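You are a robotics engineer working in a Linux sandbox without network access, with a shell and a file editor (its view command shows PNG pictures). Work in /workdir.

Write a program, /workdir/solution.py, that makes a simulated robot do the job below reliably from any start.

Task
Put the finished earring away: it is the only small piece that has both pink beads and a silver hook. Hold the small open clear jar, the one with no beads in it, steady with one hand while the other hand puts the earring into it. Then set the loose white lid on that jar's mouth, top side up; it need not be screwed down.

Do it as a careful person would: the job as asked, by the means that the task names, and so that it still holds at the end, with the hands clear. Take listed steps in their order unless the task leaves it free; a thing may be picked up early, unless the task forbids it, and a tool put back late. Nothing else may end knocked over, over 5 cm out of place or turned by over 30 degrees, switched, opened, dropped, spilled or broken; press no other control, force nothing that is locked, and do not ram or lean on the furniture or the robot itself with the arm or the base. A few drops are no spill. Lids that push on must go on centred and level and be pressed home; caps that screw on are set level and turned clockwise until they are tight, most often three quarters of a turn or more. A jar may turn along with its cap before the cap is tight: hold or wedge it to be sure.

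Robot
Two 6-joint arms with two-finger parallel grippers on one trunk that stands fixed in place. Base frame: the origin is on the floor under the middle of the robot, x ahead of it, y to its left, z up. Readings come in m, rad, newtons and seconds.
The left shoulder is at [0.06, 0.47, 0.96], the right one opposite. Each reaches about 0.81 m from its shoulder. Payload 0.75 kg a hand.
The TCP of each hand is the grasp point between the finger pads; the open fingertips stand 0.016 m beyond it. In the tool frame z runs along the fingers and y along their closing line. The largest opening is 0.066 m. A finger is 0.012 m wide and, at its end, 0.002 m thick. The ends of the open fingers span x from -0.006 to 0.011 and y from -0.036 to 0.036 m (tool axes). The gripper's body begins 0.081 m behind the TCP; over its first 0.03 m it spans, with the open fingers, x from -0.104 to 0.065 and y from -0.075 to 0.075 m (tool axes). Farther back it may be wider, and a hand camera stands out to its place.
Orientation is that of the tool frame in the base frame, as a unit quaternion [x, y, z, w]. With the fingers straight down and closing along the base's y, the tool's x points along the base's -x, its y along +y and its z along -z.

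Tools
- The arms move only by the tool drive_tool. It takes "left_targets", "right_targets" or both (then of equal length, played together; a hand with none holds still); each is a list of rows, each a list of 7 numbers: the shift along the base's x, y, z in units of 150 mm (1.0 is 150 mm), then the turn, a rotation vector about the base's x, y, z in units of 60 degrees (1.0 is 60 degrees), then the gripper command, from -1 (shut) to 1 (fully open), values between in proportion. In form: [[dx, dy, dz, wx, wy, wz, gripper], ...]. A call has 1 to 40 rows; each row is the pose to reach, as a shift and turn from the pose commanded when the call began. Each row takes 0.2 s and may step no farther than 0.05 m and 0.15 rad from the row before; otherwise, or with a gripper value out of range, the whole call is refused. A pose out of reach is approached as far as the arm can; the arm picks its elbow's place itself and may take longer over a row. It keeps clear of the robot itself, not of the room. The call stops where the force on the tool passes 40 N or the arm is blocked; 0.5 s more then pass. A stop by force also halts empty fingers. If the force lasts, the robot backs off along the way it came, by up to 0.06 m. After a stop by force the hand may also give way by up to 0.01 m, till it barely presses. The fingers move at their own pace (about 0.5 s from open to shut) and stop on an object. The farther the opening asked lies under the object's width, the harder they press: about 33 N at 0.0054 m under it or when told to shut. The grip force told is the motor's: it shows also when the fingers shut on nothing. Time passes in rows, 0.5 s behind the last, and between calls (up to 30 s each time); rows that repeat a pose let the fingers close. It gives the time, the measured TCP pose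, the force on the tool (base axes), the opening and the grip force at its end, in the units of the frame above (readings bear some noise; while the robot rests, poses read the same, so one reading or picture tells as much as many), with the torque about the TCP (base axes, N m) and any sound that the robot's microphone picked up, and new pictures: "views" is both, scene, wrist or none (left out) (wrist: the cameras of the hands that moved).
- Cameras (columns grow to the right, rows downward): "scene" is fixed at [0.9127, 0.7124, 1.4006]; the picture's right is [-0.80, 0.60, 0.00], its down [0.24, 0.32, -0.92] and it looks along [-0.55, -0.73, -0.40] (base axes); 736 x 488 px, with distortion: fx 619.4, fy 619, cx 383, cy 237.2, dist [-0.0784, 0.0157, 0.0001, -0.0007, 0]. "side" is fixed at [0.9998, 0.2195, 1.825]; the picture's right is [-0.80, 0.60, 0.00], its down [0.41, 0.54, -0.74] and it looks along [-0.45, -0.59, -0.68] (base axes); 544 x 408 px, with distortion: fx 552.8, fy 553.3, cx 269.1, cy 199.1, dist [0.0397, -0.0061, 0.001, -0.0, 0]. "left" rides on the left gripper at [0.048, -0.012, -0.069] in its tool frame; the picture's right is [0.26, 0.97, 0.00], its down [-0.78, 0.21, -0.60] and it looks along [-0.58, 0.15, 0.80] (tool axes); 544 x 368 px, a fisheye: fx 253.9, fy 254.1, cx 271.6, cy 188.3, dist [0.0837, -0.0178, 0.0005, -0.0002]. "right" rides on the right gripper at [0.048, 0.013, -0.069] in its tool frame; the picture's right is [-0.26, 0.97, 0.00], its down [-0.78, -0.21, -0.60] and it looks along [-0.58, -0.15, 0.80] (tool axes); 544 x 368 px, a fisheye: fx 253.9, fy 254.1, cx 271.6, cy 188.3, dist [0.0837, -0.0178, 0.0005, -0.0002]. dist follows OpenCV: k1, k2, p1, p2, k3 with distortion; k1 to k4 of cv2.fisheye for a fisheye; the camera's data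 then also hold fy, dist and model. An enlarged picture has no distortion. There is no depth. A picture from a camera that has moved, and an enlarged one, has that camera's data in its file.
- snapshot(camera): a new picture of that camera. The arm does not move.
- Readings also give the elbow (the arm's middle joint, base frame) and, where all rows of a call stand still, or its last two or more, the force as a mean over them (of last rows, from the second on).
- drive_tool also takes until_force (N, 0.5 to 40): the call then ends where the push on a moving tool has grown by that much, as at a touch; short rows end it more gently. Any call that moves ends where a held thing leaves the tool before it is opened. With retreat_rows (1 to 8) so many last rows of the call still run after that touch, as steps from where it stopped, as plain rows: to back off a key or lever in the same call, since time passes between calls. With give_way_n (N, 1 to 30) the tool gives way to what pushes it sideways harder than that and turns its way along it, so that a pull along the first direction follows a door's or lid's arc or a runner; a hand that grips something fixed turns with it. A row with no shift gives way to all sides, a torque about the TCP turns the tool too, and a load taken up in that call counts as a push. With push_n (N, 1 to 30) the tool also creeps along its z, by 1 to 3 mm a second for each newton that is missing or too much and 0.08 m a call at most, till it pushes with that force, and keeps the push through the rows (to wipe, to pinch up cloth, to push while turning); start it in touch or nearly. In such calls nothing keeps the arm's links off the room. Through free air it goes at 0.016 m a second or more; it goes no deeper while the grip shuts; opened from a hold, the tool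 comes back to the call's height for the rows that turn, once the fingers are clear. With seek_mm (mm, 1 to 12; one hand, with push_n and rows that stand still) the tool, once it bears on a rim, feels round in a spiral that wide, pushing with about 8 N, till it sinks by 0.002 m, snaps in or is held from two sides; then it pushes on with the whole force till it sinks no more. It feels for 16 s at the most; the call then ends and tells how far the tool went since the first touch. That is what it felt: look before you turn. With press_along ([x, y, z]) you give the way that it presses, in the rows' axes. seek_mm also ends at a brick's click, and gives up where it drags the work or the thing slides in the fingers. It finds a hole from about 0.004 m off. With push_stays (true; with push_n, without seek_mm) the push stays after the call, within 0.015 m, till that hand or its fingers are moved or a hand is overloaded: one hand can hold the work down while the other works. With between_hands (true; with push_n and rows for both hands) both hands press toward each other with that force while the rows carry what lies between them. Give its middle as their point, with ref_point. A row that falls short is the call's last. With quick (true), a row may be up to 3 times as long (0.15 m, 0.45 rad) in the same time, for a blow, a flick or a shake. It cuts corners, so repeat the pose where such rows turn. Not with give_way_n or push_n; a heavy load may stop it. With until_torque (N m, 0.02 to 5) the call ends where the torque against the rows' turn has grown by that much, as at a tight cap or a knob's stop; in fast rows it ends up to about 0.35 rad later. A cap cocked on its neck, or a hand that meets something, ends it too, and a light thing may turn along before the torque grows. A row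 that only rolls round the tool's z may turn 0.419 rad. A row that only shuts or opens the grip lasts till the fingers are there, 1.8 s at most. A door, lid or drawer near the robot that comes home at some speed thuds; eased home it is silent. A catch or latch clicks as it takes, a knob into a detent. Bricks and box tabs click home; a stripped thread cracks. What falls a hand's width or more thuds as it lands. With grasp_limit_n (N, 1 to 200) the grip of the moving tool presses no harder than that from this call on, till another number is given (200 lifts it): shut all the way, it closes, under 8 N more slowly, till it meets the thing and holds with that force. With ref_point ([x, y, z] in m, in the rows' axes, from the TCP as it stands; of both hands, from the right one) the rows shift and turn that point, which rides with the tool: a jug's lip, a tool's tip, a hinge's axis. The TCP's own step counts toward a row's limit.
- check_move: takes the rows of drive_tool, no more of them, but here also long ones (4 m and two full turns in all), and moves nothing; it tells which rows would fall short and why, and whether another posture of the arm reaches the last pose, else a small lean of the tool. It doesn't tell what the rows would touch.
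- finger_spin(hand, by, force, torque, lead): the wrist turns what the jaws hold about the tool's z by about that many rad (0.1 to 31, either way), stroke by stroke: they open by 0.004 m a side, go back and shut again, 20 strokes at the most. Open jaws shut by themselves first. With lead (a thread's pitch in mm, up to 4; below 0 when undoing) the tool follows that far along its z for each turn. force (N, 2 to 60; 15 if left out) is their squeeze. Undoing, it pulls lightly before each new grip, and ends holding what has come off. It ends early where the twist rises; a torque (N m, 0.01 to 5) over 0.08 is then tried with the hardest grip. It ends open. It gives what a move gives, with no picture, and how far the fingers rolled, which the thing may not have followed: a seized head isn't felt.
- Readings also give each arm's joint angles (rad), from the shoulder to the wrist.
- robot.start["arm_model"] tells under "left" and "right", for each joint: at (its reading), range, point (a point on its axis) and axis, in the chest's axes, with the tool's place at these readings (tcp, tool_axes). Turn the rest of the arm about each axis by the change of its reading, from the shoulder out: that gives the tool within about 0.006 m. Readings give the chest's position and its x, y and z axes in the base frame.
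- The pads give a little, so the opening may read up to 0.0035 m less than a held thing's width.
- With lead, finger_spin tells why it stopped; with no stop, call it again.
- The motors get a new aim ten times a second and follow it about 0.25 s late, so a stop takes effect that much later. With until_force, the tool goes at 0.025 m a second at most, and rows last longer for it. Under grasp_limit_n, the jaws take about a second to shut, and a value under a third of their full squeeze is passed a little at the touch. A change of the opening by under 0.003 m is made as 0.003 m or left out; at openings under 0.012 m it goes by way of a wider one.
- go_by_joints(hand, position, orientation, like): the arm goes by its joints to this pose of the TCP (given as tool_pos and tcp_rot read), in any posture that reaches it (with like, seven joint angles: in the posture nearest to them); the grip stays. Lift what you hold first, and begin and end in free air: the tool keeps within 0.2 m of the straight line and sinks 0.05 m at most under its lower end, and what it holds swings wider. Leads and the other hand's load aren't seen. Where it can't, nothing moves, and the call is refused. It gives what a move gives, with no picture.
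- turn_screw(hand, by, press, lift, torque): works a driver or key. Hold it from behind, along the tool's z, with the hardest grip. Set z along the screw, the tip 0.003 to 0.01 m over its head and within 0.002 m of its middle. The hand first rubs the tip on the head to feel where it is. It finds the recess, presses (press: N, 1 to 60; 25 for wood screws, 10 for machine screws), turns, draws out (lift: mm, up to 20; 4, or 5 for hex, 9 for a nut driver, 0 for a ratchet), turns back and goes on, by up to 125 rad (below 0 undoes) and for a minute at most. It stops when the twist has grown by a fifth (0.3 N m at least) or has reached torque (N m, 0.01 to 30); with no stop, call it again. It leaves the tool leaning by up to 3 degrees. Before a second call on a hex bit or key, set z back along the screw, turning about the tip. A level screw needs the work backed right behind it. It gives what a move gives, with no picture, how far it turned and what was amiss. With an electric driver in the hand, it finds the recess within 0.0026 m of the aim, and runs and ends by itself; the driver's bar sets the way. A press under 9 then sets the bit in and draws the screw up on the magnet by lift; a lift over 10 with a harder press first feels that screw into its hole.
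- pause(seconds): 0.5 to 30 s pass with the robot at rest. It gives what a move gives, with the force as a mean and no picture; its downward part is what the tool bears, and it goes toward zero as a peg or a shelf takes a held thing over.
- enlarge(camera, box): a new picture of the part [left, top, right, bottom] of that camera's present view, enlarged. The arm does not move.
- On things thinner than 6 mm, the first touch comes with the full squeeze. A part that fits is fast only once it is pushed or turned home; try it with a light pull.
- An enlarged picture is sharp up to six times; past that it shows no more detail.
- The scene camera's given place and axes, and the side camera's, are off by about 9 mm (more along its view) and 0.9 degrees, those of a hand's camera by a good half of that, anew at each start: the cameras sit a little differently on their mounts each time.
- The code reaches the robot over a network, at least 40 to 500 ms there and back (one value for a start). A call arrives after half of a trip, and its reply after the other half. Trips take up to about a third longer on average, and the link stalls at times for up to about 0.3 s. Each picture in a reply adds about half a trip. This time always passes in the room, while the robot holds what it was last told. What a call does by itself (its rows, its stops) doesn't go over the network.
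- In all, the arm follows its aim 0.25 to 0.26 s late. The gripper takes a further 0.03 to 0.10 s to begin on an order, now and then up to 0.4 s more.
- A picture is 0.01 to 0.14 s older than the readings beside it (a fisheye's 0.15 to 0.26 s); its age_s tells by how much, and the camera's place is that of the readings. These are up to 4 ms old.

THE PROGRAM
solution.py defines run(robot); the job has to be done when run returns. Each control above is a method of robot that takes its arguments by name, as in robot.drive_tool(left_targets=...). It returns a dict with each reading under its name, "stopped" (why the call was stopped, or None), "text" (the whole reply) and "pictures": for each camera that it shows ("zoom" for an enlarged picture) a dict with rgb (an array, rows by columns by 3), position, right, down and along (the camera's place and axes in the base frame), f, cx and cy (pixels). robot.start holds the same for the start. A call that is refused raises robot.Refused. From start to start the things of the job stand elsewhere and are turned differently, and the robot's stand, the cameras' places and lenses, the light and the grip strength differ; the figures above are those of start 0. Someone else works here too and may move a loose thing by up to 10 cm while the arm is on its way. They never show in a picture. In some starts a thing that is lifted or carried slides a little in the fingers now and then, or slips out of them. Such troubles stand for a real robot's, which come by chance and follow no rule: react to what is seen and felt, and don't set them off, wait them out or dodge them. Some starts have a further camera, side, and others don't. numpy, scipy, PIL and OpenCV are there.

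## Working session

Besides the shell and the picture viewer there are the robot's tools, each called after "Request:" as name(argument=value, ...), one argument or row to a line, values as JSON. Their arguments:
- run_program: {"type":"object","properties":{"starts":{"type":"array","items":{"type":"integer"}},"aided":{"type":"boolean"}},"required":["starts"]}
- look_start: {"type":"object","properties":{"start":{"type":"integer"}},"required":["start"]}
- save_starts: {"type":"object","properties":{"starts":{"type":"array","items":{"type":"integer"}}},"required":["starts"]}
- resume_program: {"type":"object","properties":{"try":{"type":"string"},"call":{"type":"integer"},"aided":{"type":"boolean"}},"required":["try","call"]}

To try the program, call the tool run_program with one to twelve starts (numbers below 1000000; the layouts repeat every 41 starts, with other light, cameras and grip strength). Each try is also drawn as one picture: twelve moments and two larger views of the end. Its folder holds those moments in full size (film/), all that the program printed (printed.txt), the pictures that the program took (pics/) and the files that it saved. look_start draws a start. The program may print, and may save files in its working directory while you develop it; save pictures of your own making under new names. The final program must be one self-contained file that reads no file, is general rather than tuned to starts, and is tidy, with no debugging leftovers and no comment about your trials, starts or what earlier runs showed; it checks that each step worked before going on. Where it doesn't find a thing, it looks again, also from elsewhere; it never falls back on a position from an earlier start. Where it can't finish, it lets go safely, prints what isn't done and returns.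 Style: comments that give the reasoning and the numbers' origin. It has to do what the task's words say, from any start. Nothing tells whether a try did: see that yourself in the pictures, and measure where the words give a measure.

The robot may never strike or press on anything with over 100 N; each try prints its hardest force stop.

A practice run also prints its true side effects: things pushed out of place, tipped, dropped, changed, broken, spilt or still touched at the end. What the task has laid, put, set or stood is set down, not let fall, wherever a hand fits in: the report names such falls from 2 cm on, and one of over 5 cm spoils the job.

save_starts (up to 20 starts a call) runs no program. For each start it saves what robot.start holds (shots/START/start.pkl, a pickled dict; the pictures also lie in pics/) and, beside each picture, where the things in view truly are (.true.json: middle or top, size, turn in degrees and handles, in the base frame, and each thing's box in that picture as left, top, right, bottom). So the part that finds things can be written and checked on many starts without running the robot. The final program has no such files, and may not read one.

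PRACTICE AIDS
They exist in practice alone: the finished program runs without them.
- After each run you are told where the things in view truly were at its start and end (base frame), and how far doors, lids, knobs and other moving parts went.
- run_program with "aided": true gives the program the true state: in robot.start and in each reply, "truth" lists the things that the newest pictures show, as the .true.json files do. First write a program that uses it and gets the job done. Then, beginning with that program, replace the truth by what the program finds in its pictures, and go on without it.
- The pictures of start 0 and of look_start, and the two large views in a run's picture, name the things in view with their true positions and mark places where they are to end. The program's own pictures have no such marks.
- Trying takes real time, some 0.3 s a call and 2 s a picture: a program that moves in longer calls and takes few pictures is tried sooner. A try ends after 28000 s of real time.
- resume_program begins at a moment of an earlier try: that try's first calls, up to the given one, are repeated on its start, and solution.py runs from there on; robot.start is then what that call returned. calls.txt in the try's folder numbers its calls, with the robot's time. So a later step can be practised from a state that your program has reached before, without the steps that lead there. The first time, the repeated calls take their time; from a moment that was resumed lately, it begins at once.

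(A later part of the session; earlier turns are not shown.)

Request:
run_program(
  starts=[302,303,304,305,306,307,308,309,310,311,312,313],
)

```text
start 302: the program ran to its end; ended at 219 s after 92 calls; force stops 0; side effects: none; picture: runs/062_start302/film.png
truly, at the start (base frame, m): spare bead jar middle [0.363, 0.063, 0.789], turned -114.0 degrees; bead earring middle [0.413, -0.094, 0.761], turned -89.0 degrees; jar lid middle [0.43, 0.12, 0.766], turned -90.0 degrees; bead drop middle [0.398, -0.097, 0.763], turned to -60.6 degrees (shut -125.0, open 125.0); round-nose pliers handle middle [0.532, -0.105, 0.766], turned to -0.0 degrees (shut 0.0, open 15.0); round-nose pliers middle [0.557, -0.102, 0.766], turned -90.0 degrees; ear hook middle [0.621, 0.019, 0.761], turned 9.0 degrees; ear hook middle [0.62, 0.019, 0.761], turned -166.0 degrees; ear hook middle [0.62, 0.045, 0.761], turned -92.0 degrees; ear hook middle [0.605, 0.076, 0.761], turned -29.0 degrees; ear hook middle [0.621, 0.05, 0.761], turned -5.0 degrees; bead link middle [0.622, 0.063, 0.763], turned 66.0 degrees; sorting dish middle [0.6, -0.25, 0.772], turned -90.0 degrees; sorting dish middle [0.58, 0.33, 0.772], turned -90.0 degrees; ear hook middle [0.633, 0.137, 0.761], turned -151.0 degrees
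truly, at the end (base frame, m): spare bead jar middle [0.358, 0.055, 0.789], turned -112.0 degrees; bead earring middle [0.351, 0.058, 0.765], turned 162.0 degrees; jar lid middle [0.358, 0.055, 0.818], turned -52.0 degrees; kitchen scale tare button middle [0.524, 0.565, 0.779], slid to -0.0 (shut 0.0, open 0.002); sorting dish middle [0.58, 0.33, 0.772], turned -90.0 degrees; sponge middle [0.58, -0.53, 0.776]; brass bangle middle [0.62, -0.42, 0.762], turned -90.0 degrees; sorting dish middle [0.6, -0.25, 0.772], turned -90.0 degrees; head pin middle [0.597, 0.213, 0.761], turned -169.0 degrees; sorting dish middle [0.66, 0.42, 0.772], turned -90.0 degrees; steel bangle middle [0.65, -0.335, 0.762], turned -90.0 degrees; bead drop middle [0.348, 0.046, 0.767], turned to -94.4 degrees (shut -125.0, open 125.0); round-nose pliers handle middle [0.532, -0.105, 0.766], turned to -0.0 degrees (shut 0.0, open 15.0); kitchen scale middle [0.61, 0.62, 0.769], turned -90.0 degrees; round-nose pliers middle [0.557, -0.102, 0.766], turned -90.0 degrees
truly, parts that move: bead drop turns from -125 (shut) to 125 (open) degrees: -60.6 at the start, -94.4 to -8.7 on the way, -94.4 at the end; round-nose pliers handle turns from 0 (shut) to 15 (open) degrees: -0 at the start, -0 to -0 on the way, -0 at the end; kitchen scale tare button slides from 0 (shut) to 2 (open) mm: -0 at the start, -0 to -0 on the way, -0 at the end

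start 303: the program ran to its end; ended at 210 s after 91 calls; force stops 0; side effects: none; picture: runs/062_start303/film.png
truly, at the start (base frame, m): spare bead jar middle [0.346, -0.075, 0.789], turned -111.0 degrees; bead earring middle [0.386, -0.166, 0.761], turned -41.0 degrees; jar lid middle [0.38, 0.12, 0.766], turned -90.0 degrees; bead drop middle [0.378, -0.18, 0.763], turned to -60.6 degrees (shut -125.0, open 125.0); round-nose pliers handle middle [0.482, -0.105, 0.766], turned to -0.0 degrees (shut 0.0, open 15.0); sorting dish middle [0.55, -0.25, 0.772], turned -90.0 degrees; round-nose pliers middle [0.507, -0.102, 0.766], turned -90.0 degrees; steel bangle middle [0.6, -0.335, 0.762], turned -90.0 degrees; ear hook middle [0.571, 0.019, 0.761], turned 9.0 degrees; bead link middle [0.572, 0.063, 0.763], turned 66.0 degrees; brass bangle middle [0.57, -0.42, 0.762], turned -90.0 degrees; sponge middle [0.53, -0.53, 0.776]
truly, at the end (base frame, m): spare bead jar middle [0.341, -0.08, 0.789], turned -110.0 degrees; bead earring middle [0.335, -0.083, 0.765], turned 131.0 degrees; jar lid middle [0.341, -0.08, 0.818], turned -61.0 degrees; sorting dish middle [0.53, 0.33, 0.772], turned -90.0 degrees; kitchen scale tare button middle [0.474, 0.565, 0.779], slid to -0.0 (shut 0.0, open 0.002); sponge middle [0.53, -0.53, 0.776]; brass bangle middle [0.57, -0.42, 0.762], turned -90.0 degrees; sorting dish middle [0.55, -0.25, 0.772], turned -90.0 degrees; steel bangle middle [0.6, -0.335, 0.762], turned -90.0 degrees; sorting dish middle [0.61, 0.42, 0.772], turned -90.0 degrees; bead drop middle [0.329, -0.089, 0.767], turned to -125.0 degrees (shut -125.0, open 125.0); round-nose pliers handle middle [0.482, -0.105, 0.766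], turned to -0.0 degrees (shut 0.0, open 15.0); kitchen scale middle [0.56, 0.62, 0.769], turned -90.0 degrees; round-nose pliers middle [0.507, -0.102, 0.766], turned -90.0 degrees; water jug middle [0.58, -0.675, 0.832], turned -70.0 degrees
truly, parts that move: bead drop turns from -125 (shut) to 125 (open) degrees: -60.6 at the start, -125 to -14.3 on the way, -125 at the end; round-nose pliers handle turns from 0 (shut) to 15 (open) degrees: -0 at the start, -0 to -0 on the way, -0 at the end; kitchen scale tare button slides from 0 (shut) to 2 (open) mm: -0 at the start, -0 to -0 on the way, -0 at the end; flat-nose pliers handle turns from 0 (shut) to 24 (open) degrees: -0 at the start, -0 to -0 on the way, -0 at the end

start 304: the program ran to its end; ended at 249 s after 99 calls; force stops 0; side effects: none; picture: runs/062_start304/film.png
truly, at the start (base frame, m): spare bead jar middle [0.385, 0.086, 0.789], turned -138.0 degrees; jar lid middle [0.43, 0.17, 0.766], turned -90.0 degrees; bead drop middle [0.449, -0.186, 0.763], turned to -60.6 degrees (shut -125.0, open 125.0); round-nose pliers handle middle [0.532, -0.055, 0.766], turned to -0.0 degrees (shut 0.0, open 15.0); round-nose pliers middle [0.557, -0.052, 0.766], turned -90.0 degrees; sorting dish middle [0.6, -0.2, 0.772], turned -90.0 degrees; ear hook middle [0.621, 0.069, 0.761], turned 9.0 degrees; ear hook middle [0.62, 0.069, 0.761], turned -166.0 degrees; ear hook middle [0.62, 0.095, 0.761], turned -92.0 degrees; ear hook middle [0.621, 0.1, 0.761], turned -5.0 degrees; steel bangle middle [0.65, -0.285, 0.762], turned -90.0 degrees
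truly, at the end (base frame, m): spare bead jar middle [0.345, 0.128, 0.789], turned -141.0 degrees; bead earring middle [0.341, 0.124, 0.765], turned 102.0 degrees; jar lid middle [0.345, 0.128, 0.818], turned -79.0 degrees; sorting dish middle [0.58, 0.38, 0.772], turned -90.0 degrees; sponge middle [0.58, -0.48, 0.776]; bead drop middle [0.333, 0.121, 0.767], turned to -121.4 degrees (shut -125.0, open 125.0); brass bangle middle [0.62, -0.37, 0.762], turned -90.0 degrees; sorting dish middle [0.6, -0.2, 0.772], turned -90.0 degrees; water jug middle [0.63, -0.625, 0.832], turned -70.0 degrees; sorting dish middle [0.66, 0.47, 0.772], turned -90.0 degrees; steel bangle middle [0.65, -0.285, 0.762], turned -90.0 degrees
truly, parts that move: bead drop turns from -125 (shut) to 125 (open) degrees: -60.6 at the start, -125 to -14.1 on the way, -121.4 at the end; round-nose pliers handle turns from 0 (shut) to 15 (open) degrees: -0 at the start, -0 to -0 on the way, -0 at the end; flat-nose pliers handle turns from 0 (shut) to 24 (open) degrees: -0 at the start, -0 to -0 on the way, -0 at the end

start 305: the program ran to its end; ended at 216 s after 100 calls; force stops 0; side effects: none; picture: runs/062_start305/film.png
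truly, at the start (base frame, m): spare bead jar middle [0.445, -0.055, 0.789], turned 141.0 degrees; bead earring middle [0.335, -0.188, 0.761], turned 98.0 degrees; jar lid middle [0.38, 0.07, 0.766], turned -90.0 degrees; bead drop middle [0.351, -0.183, 0.763], turned to -60.6 degrees (shut -125.0, open 125.0); round-nose pliers handle middle [0.482, -0.155, 0.766], turned to -0.0 degrees (shut 0.0, open 15.0); head pin middle [0.518, 0.164, 0.761], turned 160.0 degrees; sorting dish middle [0.55, -0.3, 0.772], turned -90.0 degrees; head pin middle [0.522, 0.164, 0.761], turned 164.0 degrees; ear hook middle [0.542, 0.105, 0.761], turned -35.0 degrees; head pin middle [0.526, 0.163, 0.761], turned 169.0 degrees; round-nose pliers middle [0.507, -0.151, 0.766], turned -90.0 degrees; head pin middle [0.531, 0.164, 0.761], turned 174.0 degrees; head pin middle [0.535, 0.166, 0.761], turned 178.0 degrees; head pin middle [0.539, 0.163, 0.761], turned -178.0 degrees; head pin middle [0.543, 0.164, 0.761], turned -174.0 degrees; head pin middle [0.547, 0.163, 0.761], turned -169.0 degrees
truly, at the end (base frame, m): spare bead jar middle [0.453, -0.062, 0.789], turned 140.0 degrees; bead earring middle [0.444, -0.066, 0.768], turned 61.0 degrees; jar lid middle [0.453, -0.062, 0.818], turned -99.0 degrees; sorting dish middle [0.53, 0.28, 0.772], turned -90.0 degrees; sorting dish middle [0.55, -0.3, 0.772], turned -90.0 degrees; brass bangle middle [0.57, -0.47, 0.762], turned -90.0 degrees; sponge middle [0.53, -0.58, 0.776]; steel bangle middle [0.6, -0.385, 0.762], turned -90.0 degrees; sorting dish middle [0.61, 0.37, 0.772], turned -90.0 degrees; round-nose pliers handle middle [0.482, -0.155, 0.766], turned to -0.0 degrees (shut 0.0, open 15.0); round-nose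 pliers middle [0.507, -0.151, 0.766], turned -90.0 degrees; head pin middle [0.518, 0.164, 0.761], turned 160.0 degrees; head pin middle [0.522, 0.164, 0.761], turned 164.0 degrees; head pin middle [0.526, 0.163, 0.761], turned 169.0 degrees; head pin middle [0.531, 0.164, 0.761], turned 174.0 degrees; head pin middle [0.535, 0.166, 0.761], turned 178.0 degrees
truly, parts that move: bead drop turns from -125 (shut) to 125 (open) degrees: -60.6 at the start, -120 to -12.1 on the way, -117 at the end; round-nose pliers handle turns from 0 (shut) to 15 (open) degrees: -0 at the start, -0 to -0 on the way, -0 at the end; hook eye turns from 0 (shut) to 70 (open) degrees: -0 at the start, -0 to -0 on the way, -0 at the end; pin end turns from 0 (shut) to 85 (open) degrees: -0 at the start, -0 to -0 on the way, -0 at the end; pin end turns from 0 (shut) to 85 (open) degrees: 0 at the start, 0 to 0 on the way, 0 at the end; hook eye turns from 0 (shut) to 70 (open) degrees: -0 at the start, -0 to -0 on the way, -0 at the end; hook eye turns from 0 (shut) to 70 (open) degrees: -0 at the start, -0 to -0 on the way, -0 at the end; hook eye turns from 0 (shut) to 70 (open) degrees: -0 at the start, -0 to -0 on the way, -0 at the end

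start 306: the program ran to its end; ended at 206 s after 92 calls; force stops 0; side effects: none; picture: runs/062_start306/film.png
truly, at the start (base frame, m): spare bead jar middle [0.341, 0.013, 0.789], turned -134.0 degrees; bead earring middle [0.347, -0.058, 0.761], turned -136.0 degrees; jar lid middle [0.38, 0.12, 0.766], turned -90.0 degrees; bead drop middle [0.334, -0.049, 0.763], turned to -60.6 degrees (shut -125.0, open 125.0); round-nose pliers handle middle [0.482, -0.105, 0.766], turned to -0.0 degrees (shut 0.0, open 15.0); round-nose pliers middle [0.507, -0.102, 0.766], turned -90.0 degrees; sorting dish middle [0.55, -0.25, 0.772], turned -90.0 degrees; head pin middle [0.518, 0.214, 0.761], turned 160.0 degrees; head pin middle [0.522, 0.214, 0.761], turned 164.0 degrees; head pin middle [0.526, 0.213, 0.761], turned 169.0 degrees; head pin middle [0.531, 0.213, 0.761], turned 174.0 degrees; ear hook middle [0.543, 0.155, 0.761], turned -35.0 degrees; head pin middle [0.535, 0.216, 0.761], turned 178.0 degrees; head pin middle [0.539, 0.213, 0.761], turned -178.0 degrees; head pin middle [0.543, 0.214, 0.761], turned -174.0 degrees; head pin middle [0.547, 0.213, 0.761], turned -169.0 degrees
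truly, at the end (base frame, m): spare bead jar middle [0.352, 0.016, 0.789], turned -133.0 degrees; bead earring middle [0.346, 0.018, 0.765], turned -132.0 degrees; jar lid middle [0.352, 0.016, 0.818], turned -130.0 degrees; sorting dish middle [0.53, 0.33, 0.772], turned -90.0 degrees; kitchen scale tare button middle [0.474, 0.565, 0.779], slid to -0.0 (shut 0.0, open 0.002); sponge middle [0.53, -0.53, 0.776]; brass bangle middle [0.57, -0.42, 0.762], turned -90.0 degrees; sorting dish middle [0.55, -0.25, 0.772], turned -90.0 degrees; head pin middle [0.518, 0.214, 0.761], turned 160.0 degrees; head pin middle [0.522, 0.214, 0.761], turned 164.0 degrees; head pin middle [0.526, 0.213, 0.761], turned 169.0 degrees; head pin middle [0.531, 0.213, 0.761], turned 174.0 degrees; head pin middle [0.535, 0.216, 0.761], turned 178.0 degrees; steel bangle middle [0.6, -0.335, 0.762], turned -90.0 degrees; sorting dish middle [0.61, 0.42, 0.772], turned -90.0 degrees; head pin middle [0.539, 0.213, 0.761], turned -178.0 degrees
truly, parts that move: bead drop turns from -125 (shut) to 125 (open) degrees: -60.6 at the start, -115.4 to -12.5 on the way, -115.4 at the end; round-nose pliers handle turns from 0 (shut) to 15 (open) degrees: -0 at the start, -0 to -0 on the way, -0 at the end; kitchen scale tare button slides from 0 (shut) to 2 (open) mm: -0 at the start, -0 to -0 on the way, -0 at the end

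start 307: the program ran to its end; ended at 242 s after 98 calls; force stops 0; side effects: none; picture: runs/062_start307/film.png
truly, at the start (base frame, m): spare bead jar middle [0.472, 0.027, 0.789], turned 55.0 degrees; bead earring middle [0.451, -0.071, 0.761], turned 40.0 degrees; jar lid middle [0.38, 0.12, 0.766], turned -90.0 degrees; bead drop middle [0.463, -0.082, 0.763], turned to -60.6 degrees (shut -125.0, open 125.0); round-nose pliers handle middle [0.482, -0.105, 0.766], turned to -0.0 degrees (shut 0.0, open 15.0); round-nose pliers middle [0.507, -0.102, 0.766], turned -90.0 degrees; sorting dish middle [0.55, -0.25, 0.772], turned -90.0 degrees; ear hook middle [0.571, 0.019, 0.761], turned 9.0 degrees; ear hook middle [0.57, 0.019, 0.761], turned -166.0 degrees; ear hook middle [0.57, 0.045, 0.761], turned -92.0 degrees; ear hook middle [0.571, 0.05, 0.761], turned -5.0 degrees; bead link middle [0.572, 0.063, 0.763], turned 66.0 degrees; head pin middle [0.518, 0.214, 0.761], turned 160.0 degrees; head pin middle [0.522, 0.214, 0.761], turned 164.0 degrees; ear hook middle [0.543, 0.155, 0.761], turned -35.0 degrees; head pin middle [0.526, 0.213, 0.761], turned 169.0 degrees
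truly, at the end (base frame, m): spare bead jar middle [0.468, 0.021, 0.789], turned 56.0 degrees; bead earring middle [0.465, 0.019, 0.765], turned 96.0 degrees; jar lid middle [0.468, 0.021, 0.818], turned -39.0 degrees; sorting dish middle [0.53, 0.33, 0.772], turned -90.0 degrees; sponge middle [0.53, -0.53, 0.776]; brass bangle middle [0.57, -0.42, 0.762], turned -90.0 degrees; sorting dish middle [0.55, -0.25, 0.772], turned -90.0 degrees; head pin middle [0.518, 0.214, 0.761], turned 160.0 degrees; head pin middle [0.522, 0.214, 0.761], turned 164.0 degrees; head pin middle [0.526, 0.213, 0.761], turned 169.0 degrees; sorting dish middle [0.61, 0.42, 0.772], turned -90.0 degrees; steel bangle middle [0.6, -0.335, 0.762], turned -90.0 degrees; head pin middle [0.531, 0.213, 0.761], turned 174.0 degrees; head pin middle [0.535, 0.216, 0.761], turned 178.0 degrees; head pin middle [0.539, 0.213, 0.761], turned -178.0 degrees; head pin middle [0.543, 0.214, 0.761], turned -174.0 degrees
truly, parts that move: bead drop turns from -125 (shut) to 125 (open) degrees: -60.6 at the start, -122.7 to -13.7 on the way, -119.2 at the end; round-nose pliers handle turns from 0 (shut) to 15 (open) degrees: -0 at the start, -0 to -0 on the way, -0 at the end; flat-nose pliers handle turns from 0 (shut) to 24 (open) degrees: -0 at the start, -0 to -0 on the way, -0 at the end; hook eye turns from 0 (shut) to 70 (open) degrees: -0 at the start, -0 to -0 on the way, -0 at the end; hook eye turns from 0 (shut) to 70 (open) degrees: -0 at the start, -0 to -0 on the way, -0 at the end; hook eye turns from 0 (shut) to 70 (open) degrees: -0 at the start, -0 to -0 on the way, -0 at the end; hook eye turns from 0 (shut) to 70 (open) degrees: -0 at the start, -0 to -0 on the way, -0 at the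 end; hook eye turns from 0 (shut) to 70 (open) degrees: -0 at the start, -0 to -0 on the way, -0 at the end

start 308: the program ran to its end; ended at 264 s after 111 calls; force stops 0; side effects: none; picture: runs/062_start308/film.png
truly, at the start (base frame, m): spare bead jar middle [0.465, 0.106, 0.789], turned 159.0 degrees; bead earring middle [0.395, -0.078, 0.761], turned -114.0 degrees; jar lid middle [0.48, 0.22, 0.766], turned -90.0 degrees; bead drop middle [0.38, -0.074, 0.763], turned to -60.6 degrees (shut -125.0, open 125.0); round-nose pliers handle middle [0.582, -0.005, 0.766], turned to -0.0 degrees (shut 0.0, open 15.0); round-nose pliers middle [0.607, -0.002, 0.766], turned -90.0 degrees; sorting dish middle [0.65, -0.15, 0.772], turned -90.0 degrees; head pin middle [0.618, 0.314, 0.761], turned 160.0 degrees; head pin middle [0.622, 0.314, 0.761], turned 164.0 degrees; ear hook middle [0.643, 0.255, 0.761], turned -35.0 degrees; head pin middle [0.626, 0.313, 0.761], turned 169.0 degrees; head pin middle [0.631, 0.313, 0.761], turned 174.0 degrees; head pin middle [0.635, 0.316, 0.761], turned 178.0 degrees; head pin middle [0.639, 0.313, 0.761], turned -178.0 degrees; head pin middle [0.643, 0.314, 0.761], turned -174.0 degrees; head pin middle [0.647, 0.313, 0.761], turned -169.0 degrees
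truly, at the end (base frame, m): spare bead jar middle [0.453, 0.061, 0.789], turned 156.0 degrees; bead earring middle [0.443, 0.057, 0.768], turned 51.0 degrees; jar lid middle [0.453, 0.061, 0.818], turned -110.0 degrees; sponge middle [0.63, -0.43, 0.776]; sorting dish middle [0.63, 0.43, 0.772], turned -90.0 degrees; head pin middle [0.618, 0.314, 0.761], turned 160.0 degrees; head pin middle [0.622, 0.314, 0.761], turned 164.0 degrees; head pin middle [0.626, 0.313, 0.761], turned 169.0 degrees; head pin middle [0.631, 0.313, 0.761], turned 174.0 degrees; head pin middle [0.635, 0.316, 0.761], turned 178.0 degrees; head pin middle [0.639, 0.313, 0.761], turned -178.0 degrees; head pin middle [0.643, 0.314, 0.761], turned -174.0 degrees; head pin middle [0.647, 0.313, 0.761], turned -169.0 degrees; head pin middle [0.651, 0.315, 0.761], turned -165.0 degrees; bead drop middle [0.44, 0.07, 0.773], turned to -53.4 degrees (shut -125.0, open 125.0); head pin middle [0.655, 0.316, 0.761], turned -161.0 degrees
truly, parts that move: bead drop turns from -125 (shut) to 125 (open) degrees: -60.6 at the start, -124.9 to -11.4 on the way, -53.4 at the end; round-nose pliers handle turns from 0 (shut) to 15 (open) degrees: -0 at the start, -0 to -0 on the way, -0 at the end

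start 309: the program ran to its end; ended at 270 s after 130 calls; force stops 0; side effects: none; picture: runs/062_start309/film.png
truly, at the start (base frame, m): spare bead jar middle [0.475, -0.089, 0.789], turned 51.0 degrees; bead earring middle [0.406, -0.151, 0.761], turned -164.0 degrees; jar lid middle [0.43, 0.17, 0.766], turned -90.0 degrees; bead drop middle [0.4, -0.136, 0.763], turned to -60.6 degrees (shut -125.0, open 125.0); round-nose pliers handle middle [0.532, -0.055, 0.766], turned to -0.0 degrees (shut 0.0, open 15.0); round-nose pliers middle [0.557, -0.052, 0.766], turned -90.0 degrees; bead link middle [0.622, 0.113, 0.763], turned 66.0 degrees; sorting dish middle [0.6, -0.2, 0.772], turned -90.0 degrees; bead link middle [0.678, 0.159, 0.763], turned 145.0 degrees; bead link middle [0.681, 0.145, 0.763], turned 101.0 degrees; bead link middle [0.686, 0.136, 0.763], turned 51.0 degrees; bead link middle [0.693, 0.145, 0.764], turned 117.0 degrees; bead link middle [0.695, 0.138, 0.763], turned 171.0 degrees; sorting dish middle [0.58, 0.38, 0.772], turned -90.0 degrees
truly, at the end (base frame, m): spare bead jar middle [0.443, -0.037, 0.789], turned 56.0 degrees; bead earring middle [0.438, -0.033, 0.765], turned -136.0 degrees; jar lid middle [0.443, -0.037, 0.818], turned -63.0 degrees; sponge middle [0.58, -0.48, 0.776]; sorting dish middle [0.58, 0.38, 0.772], turned -90.0 degrees; brass bangle middle [0.62, -0.37, 0.762], turned -90.0 degrees; kitchen scale tare button middle [0.524, 0.615, 0.779], slid to -0.0 (shut 0.0, open 0.002); sorting dish middle [0.6, -0.2, 0.772], turned -90.0 degrees; water jug middle [0.63, -0.625, 0.832], turned -70.0 degrees; steel bangle middle [0.65, -0.285, 0.762], turned -90.0 degrees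; sorting dish middle [0.66, 0.47, 0.772], turned -90.0 degrees
truly, parts that move: bead drop turns from -125 (shut) to 125 (open) degrees: -60.6 at the start, -112.6 to -10.3 on the way, -112.6 at the end; round-nose pliers handle turns from 0 (shut) to 15 (open) degrees: -0 at the start, -0 to -0 on the way, -0 at the end; flat-nose pliers handle turns from 0 (shut) to 24 (open) degrees: -0 at the start, -0 to -0 on the way, -0 at the end; hook eye turns from 0 (shut) to 70 (open) degrees: -0 at the start, -0 to -0 on the way, -0 at the end; hook eye turns from 0 (shut) to 70 (open) degrees: -0 at the start, -0 to -0 on the way, -0 at the end; hook eye turns from 0 (shut) to 70 (open) degrees: -0 at the start, -0 to -0 on the way, -0 at the end; kitchen scale tare button slides from 0 (shut) to 2 (open) mm: -0 at the start, -0 to -0 on the way, -0 at the end; hook eye turns from 0 (shut) to 70 (open) degrees: -0 at the start, -0 to -0 on the way, -0 at the end

start 310: the program ran to its end; ended at 262 s after 129 calls; force stops 0; side effects: none; picture: runs/062_start310/film.png
truly, at the start (base frame, m): spare bead jar middle [0.48, -0.085, 0.789], turned 61.0 degrees; jar lid middle [0.43, 0.12, 0.766], turned -90.0 degrees; bead drop middle [0.396, -0.055, 0.763], turned to -60.6 degrees (shut -125.0, open 125.0); round-nose pliers handle middle [0.532, -0.105, 0.766], turned to -0.0 degrees (shut 0.0, open 15.0); round-nose pliers middle [0.557, -0.102, 0.766], turned -90.0 degrees; sorting dish middle [0.6, -0.25, 0.772], turned -90.0 degrees; ear hook middle [0.621, 0.05, 0.761], turned -5.0 degrees; ear hook middle [0.62, 0.045, 0.761], turned -92.0 degrees; ear hook middle [0.621, 0.019, 0.761], turned 9.0 degrees; ear hook middle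 [0.62, 0.019, 0.761], turned -166.0 degrees; steel bangle middle [0.65, -0.335, 0.762], turned -90.0 degrees; sorting dish middle [0.58, 0.33, 0.772], turned -90.0 degrees; brass bangle middle [0.62, -0.42, 0.762], turned -90.0 degrees; heart charm middle [0.75, -0.172, 0.77], turned 20.0 degrees
truly, at the end (base frame, m): spare bead jar middle [0.412, -0.053, 0.789], turned 66.0 degrees; bead earring middle [0.409, -0.048, 0.765], turned -173.0 degrees; jar lid middle [0.412, -0.053, 0.818], turned -151.0 degrees; kitchen scale tare button middle [0.524, 0.565, 0.779], slid to -0.0 (shut 0.0, open 0.002); sorting dish middle [0.58, 0.33, 0.772], turned -90.0 degrees; sponge middle [0.58, -0.53, 0.776]; brass bangle middle [0.62, -0.42, 0.762], turned -90.0 degrees; sorting dish middle [0.6, -0.25, 0.772], turned -90.0 degrees; head pin middle [0.568, 0.214, 0.761], turned 160.0 degrees; head pin middle [0.576, 0.213, 0.761], turned 169.0 degrees; steel bangle middle [0.65, -0.335, 0.762], turned -90.0 degrees; sorting dish middle [0.66, 0.42, 0.772], turned -90.0 degrees; round-nose pliers handle middle [0.532, -0.105, 0.766], turned to -0.0 degrees (shut 0.0, open 15.0); bead drop middle [0.408, -0.038, 0.767], turned to -113.6 degrees (shut -125.0, open 125.0); kitchen scale middle [0.61, 0.62, 0.769], turned -90.0 degrees; round-nose pliers middle [0.557, -0.102, 0.766], turned -90.0 degrees
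truly, parts that move: bead drop turns from -125 (shut) to 125 (open) degrees: -60.6 at the start, -125 to -13.6 on the way, -113.6 at the end; round-nose pliers handle turns from 0 (shut) to 15 (open) degrees: -0 at the start, -0 to -0 on the way, -0 at the end; flat-nose pliers handle turns from 0 (shut) to 24 (open) degrees: -0 at the start, -0 to -0 on the way, -0 at the end; kitchen scale tare button slides from 0 (shut) to 2 (open) mm: -0 at the start, -0 to -0 on the way, -0 at the end
stow_earring: the jar is not where it was

start 311: the program ran to its end; ended at 226 s after 95 calls; force stops 0; side effects: none; picture: runs/062_start311/film.png
truly, at the start (base frame, m): spare bead jar middle [0.45, 0.087, 0.789], turned 48.0 degrees; bead earring middle [0.361, -0.007, 0.761], turned -54.0 degrees; jar lid middle [0.38, 0.17, 0.766], turned -90.0 degrees; bead drop middle [0.349, -0.018, 0.763], turned to -60.6 degrees (shut -125.0, open 125.0); round-nose pliers handle middle [0.482, -0.055, 0.766], turned to -0.0 degrees (shut 0.0, open 15.0); round-nose pliers middle [0.507, -0.052, 0.766], turned -90.0 degrees; sorting dish middle [0.53, 0.38, 0.772], turned -90.0 degrees; sorting dish middle [0.55, -0.2, 0.772], turned -90.0 degrees; sorting dish middle [0.61, 0.47, 0.772], turned -90.0 degrees; steel bangle middle [0.6, -0.285, 0.762], turned -90.0 degrees; heart charm middle [0.7, -0.122, 0.77], turned 20.0 degrees; heart charm middle [0.703, -0.072, 0.77], turned 25.0 degrees; flat-nose pliers handle middle [0.684, 0.025, 0.764], turned to -0.0 degrees (shut 0.0, open 24.0); flat-nose pliers middle [0.689, -0.014, 0.765], turned -90.0 degrees
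truly, at the end (base frame, m): spare bead jar middle [0.447, 0.077, 0.789], turned 47.0 degrees; bead earring middle [0.441, 0.076, 0.765], turned 103.0 degrees; jar lid middle [0.447, 0.077, 0.818], turned -133.0 degrees; sorting dish middle [0.53, 0.38, 0.772], turned -90.0 degrees; sponge middle [0.53, -0.48, 0.776]; brass bangle middle [0.57, -0.37, 0.762], turned -90.0 degrees; water jug middle [0.58, -0.625, 0.832], turned -70.0 degrees; sorting dish middle [0.61, 0.47, 0.772], turned -90.0 degrees; sorting dish middle [0.55, -0.2, 0.772], turned -90.0 degrees; steel bangle middle [0.6, -0.285, 0.762], turned -90.0 degrees; bead drop middle [0.432, 0.073, 0.767], turned to -114.9 degrees (shut -125.0, open 125.0); kitchen scale middle [0.56, 0.67, 0.769], turned -90.0 degrees
truly, parts that move: bead drop turns from -125 (shut) to 125 (open) degrees: -60.6 at the start, -125 to -15.3 on the way, -114.9 at the end; round-nose pliers handle turns from 0 (shut) to 15 (open) degrees: -0 at the start, -0 to -0 on the way, -0 at the end; flat-nose pliers handle turns from 0 (shut) to 24 (open) degrees: -0 at the start, -0 to -0 on the way, -0 at the end; hook eye turns from 0 (shut) to 70 (open) degrees: -0 at the start, -0 to -0 on the way, -0 at the end; hook eye turns from 0 (shut) to 70 (open) degrees: -0 at the start, -0 to -0 on the way, -0 at the end; hook eye turns from 0 (shut) to 70 (open) degrees: -0 at the start, -0 to -0 on the way, -0 at the end; hook eye turns from 0 (shut) to 70 (open) degrees: -0 at the start, -0 to -0 on the way, -0 at the end; hook eye turns from 0 (shut) to 70 (open) degrees: -0 at the start, -0 to -0 on the way, -0 at the end

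start 312: the program ran to its end; ended at 212 s after 102 calls; force stops 0; side effects: none; picture: runs/062_start312/film.png
truly, at the start (base frame, m): spare bead jar middle [0.336, -0.029, 0.789], turned 97.0 degrees; bead earring middle [0.497, -0.13, 0.761], turned -157.0 degrees; jar lid middle [0.43, 0.07, 0.766], turned -90.0 degrees; bead drop middle [0.488, -0.116, 0.763], turned to -60.6 degrees (shut -125.0, open 125.0); round-nose pliers handle middle [0.532, -0.155, 0.766], turned to -0.0 degrees (shut 0.0, open 15.0); round-nose pliers middle [0.557, -0.151, 0.766], turned -90.0 degrees; head pin middle [0.568, 0.164, 0.761], turned 160.0 degrees; sorting dish middle [0.6, -0.3, 0.772], turned -90.0 degrees
truly, at the end (base frame, m): spare bead jar middle [0.296, 0.022, 0.789], turned 94.0 degrees; bead earring middle [0.291, 0.018, 0.774], turned -141.0 degrees; jar lid middle [0.296, 0.022, 0.818], turned -102.0 degrees; kitchen scale tare button middle [0.524, 0.515, 0.779], slid to -0.0 (shut 0.0, open 0.002); sorting dish middle [0.58, 0.28, 0.772], turned -90.0 degrees; sorting dish middle [0.6, -0.3, 0.772], turned -90.0 degrees; brass bangle middle [0.62, -0.47, 0.762], turned -90.0 degrees; round-nose pliers handle middle [0.532, -0.155, 0.766], turned to -0.0 degrees (shut 0.0, open 15.0); sponge middle [0.58, -0.58, 0.776]; round-nose pliers middle [0.557, -0.151, 0.766], turned -90.0 degrees; steel bangle middle [0.65, -0.385, 0.762], turned -90.0 degrees; kitchen scale middle [0.61, 0.57, 0.769], turned -90.0 degrees; sorting dish middle [0.66, 0.37, 0.772], turned -90.0 degrees; head pin middle [0.568, 0.164, 0.761], turned 160.0 degrees
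truly, parts that move: bead drop turns from -125 (shut) to 125 (open) degrees: -60.6 at the start, -82.3 to -11.3 on the way, -82.2 at the end; round-nose pliers handle turns from 0 (shut) to 15 (open) degrees: -0 at the start, -0 to -0 on the way, -0 at the end; flat-nose pliers handle turns from 0 (shut) to 24 (open) degrees: -0 at the start, -0 to -0 on the way, -0 at the end; kitchen scale tare button slides from 0 (shut) to 2 (open) mm: -0 at the start, -0 to -0 on the way, -0 at the end; hook eye turns from 0 (shut) to 70 (open) degrees: -0 at the start, -0 to -0 on the way, -0 at the end

start 313: the program ran to its end; ended at 190 s after 94 calls; force stops 0; side effects: none; picture: runs/062_start313/film.png
truly, at the start (base frame, m): spare bead jar middle [0.445, -0.078, 0.789], turned 129.0 degrees; bead earring middle [0.369, -0.115, 0.761], turned -176.0 degrees; jar lid middle [0.38, 0.07, 0.766], turned -90.0 degrees; bead drop middle [0.366, -0.1, 0.763], turned to -60.6 degrees (shut -125.0, open 125.0); round-nose pliers handle middle [0.482, -0.155, 0.766], turned to -0.0 degrees (shut 0.0, open 15.0); round-nose pliers middle [0.507, -0.152, 0.766], turned -90.0 degrees; sorting dish middle [0.55, -0.3, 0.772], turned -90.0 degrees; head pin middle [0.522, 0.164, 0.761], turned 164.0 degrees; ear hook middle [0.571, -0.031, 0.761], turned 9.0 degrees; sorting dish middle [0.53, 0.28, 0.772], turned -90.0 degrees; steel bangle middle [0.6, -0.385, 0.762], turned -90.0 degrees; heart charm middle [0.703, -0.172, 0.77], turned 25.0 degrees; flat-nose pliers middle [0.689, -0.114, 0.765], turned -90.0 degrees; flat-nose pliers handle middle [0.684, -0.075, 0.764], turned to -0.0 degrees (shut 0.0, open 24.0); heart charm middle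 [0.71, -0.141, 0.77], turned -172.0 degrees; brass bangle middle [0.57, -0.47, 0.762], turned -90.0 degrees
truly, at the end (base frame, m): spare bead jar middle [0.453, -0.081, 0.789], turned 128.0 degrees; bead earring middle [0.451, -0.078, 0.765], turned -94.0 degrees; jar lid middle [0.453, -0.081, 0.818], turned -103.0 degrees; kitchen scale tare button middle [0.474, 0.515, 0.779], slid to -0.0 (shut 0.0, open 0.002); sorting dish middle [0.53, 0.28, 0.772], turned -90.0 degrees; sorting dish middle [0.55, -0.3, 0.772], turned -90.0 degrees; brass bangle middle [0.57, -0.47, 0.762], turned -90.0 degrees; sponge middle [0.53, -0.58, 0.776]; steel bangle middle [0.6, -0.385, 0.762], turned -90.0 degrees; sorting dish middle [0.61, 0.37, 0.772], turned -90.0 degrees; round-nose pliers handle middle [0.482, -0.155, 0.766], turned to -0.0 degrees (shut 0.0, open 15.0); kitchen scale middle [0.56, 0.57, 0.769], turned -90.0 degrees; round-nose pliers middle [0.507, -0.152, 0.766], turned -90.0 degrees; head pin middle [0.526, 0.163, 0.761], turned 169.0 degrees; head pin middle [0.535, 0.166, 0.761], turned 178.0 degrees; head pin middle [0.539, 0.163, 0.761], turned -178.0 degrees
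truly, parts that move: bead drop turns from -125 (shut) to 125 (open) degrees: -60.6 at the start, -123.6 to -16.3 on the way, -123.4 at the end; round-nose pliers handle turns from 0 (shut) to 15 (open) degrees: -0 at the start, -0 to -0 on the way, -0 at the end; flat-nose pliers handle turns from 0 (shut) to 24 (open) degrees: -0 at the start, -0 to -0 on the way, -0 at the end; kitchen scale tare button slides from 0 (shut) to 2 (open) mm: -0 at the start, -0 to -0 on the way, -0 at the end; hook eye turns from 0 (shut) to 70 (open) degrees: -0 at the start, -0 to -0 on the way, -0 at the end; hook eye turns from 0 (shut) to 70 (open) degrees: -0 at the start, -0 to -0 on the way, -0 at the end; hook eye turns from 0 (shut) to 70 (open) degrees: -0 at the start, -0 to -0 on the way, -0 at the end; hook eye turns from 0 (shut) to 70 (open) degrees: -0 at the start, -0 to -0 on the way, -0 at the end
```

```bash
cd /workdir && cmp solution.py dev/final.py && cmp solution.py dev/final_v4.py && echo same && wc -l solution.py && ls runs | tail -15 && ls runs/062_* | head -40
```

```text
same
1489 solution.py
061_start294
061_start296
061_start3
062_start302
062_start303
062_start304
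062_start305
062_start306
062_start307
062_start308
062_start309
062_start310
062_start311
062_start312
062_start313
runs/062_start302:
calls.txt
film
film.png
pics
printed.txt
solution.py

runs/062_start303:
calls.txt
film
film.png
pics
printed.txt
solution.py

runs/062_start304:
calls.txt
film
film.png
pics
printed.txt
solution.py

runs/062_start305:
calls.txt
film
film.png
pics
printed.txt
solution.py

runs/062_start306:
calls.txt
film
film.png
pics
printed.txt
solution.py
```

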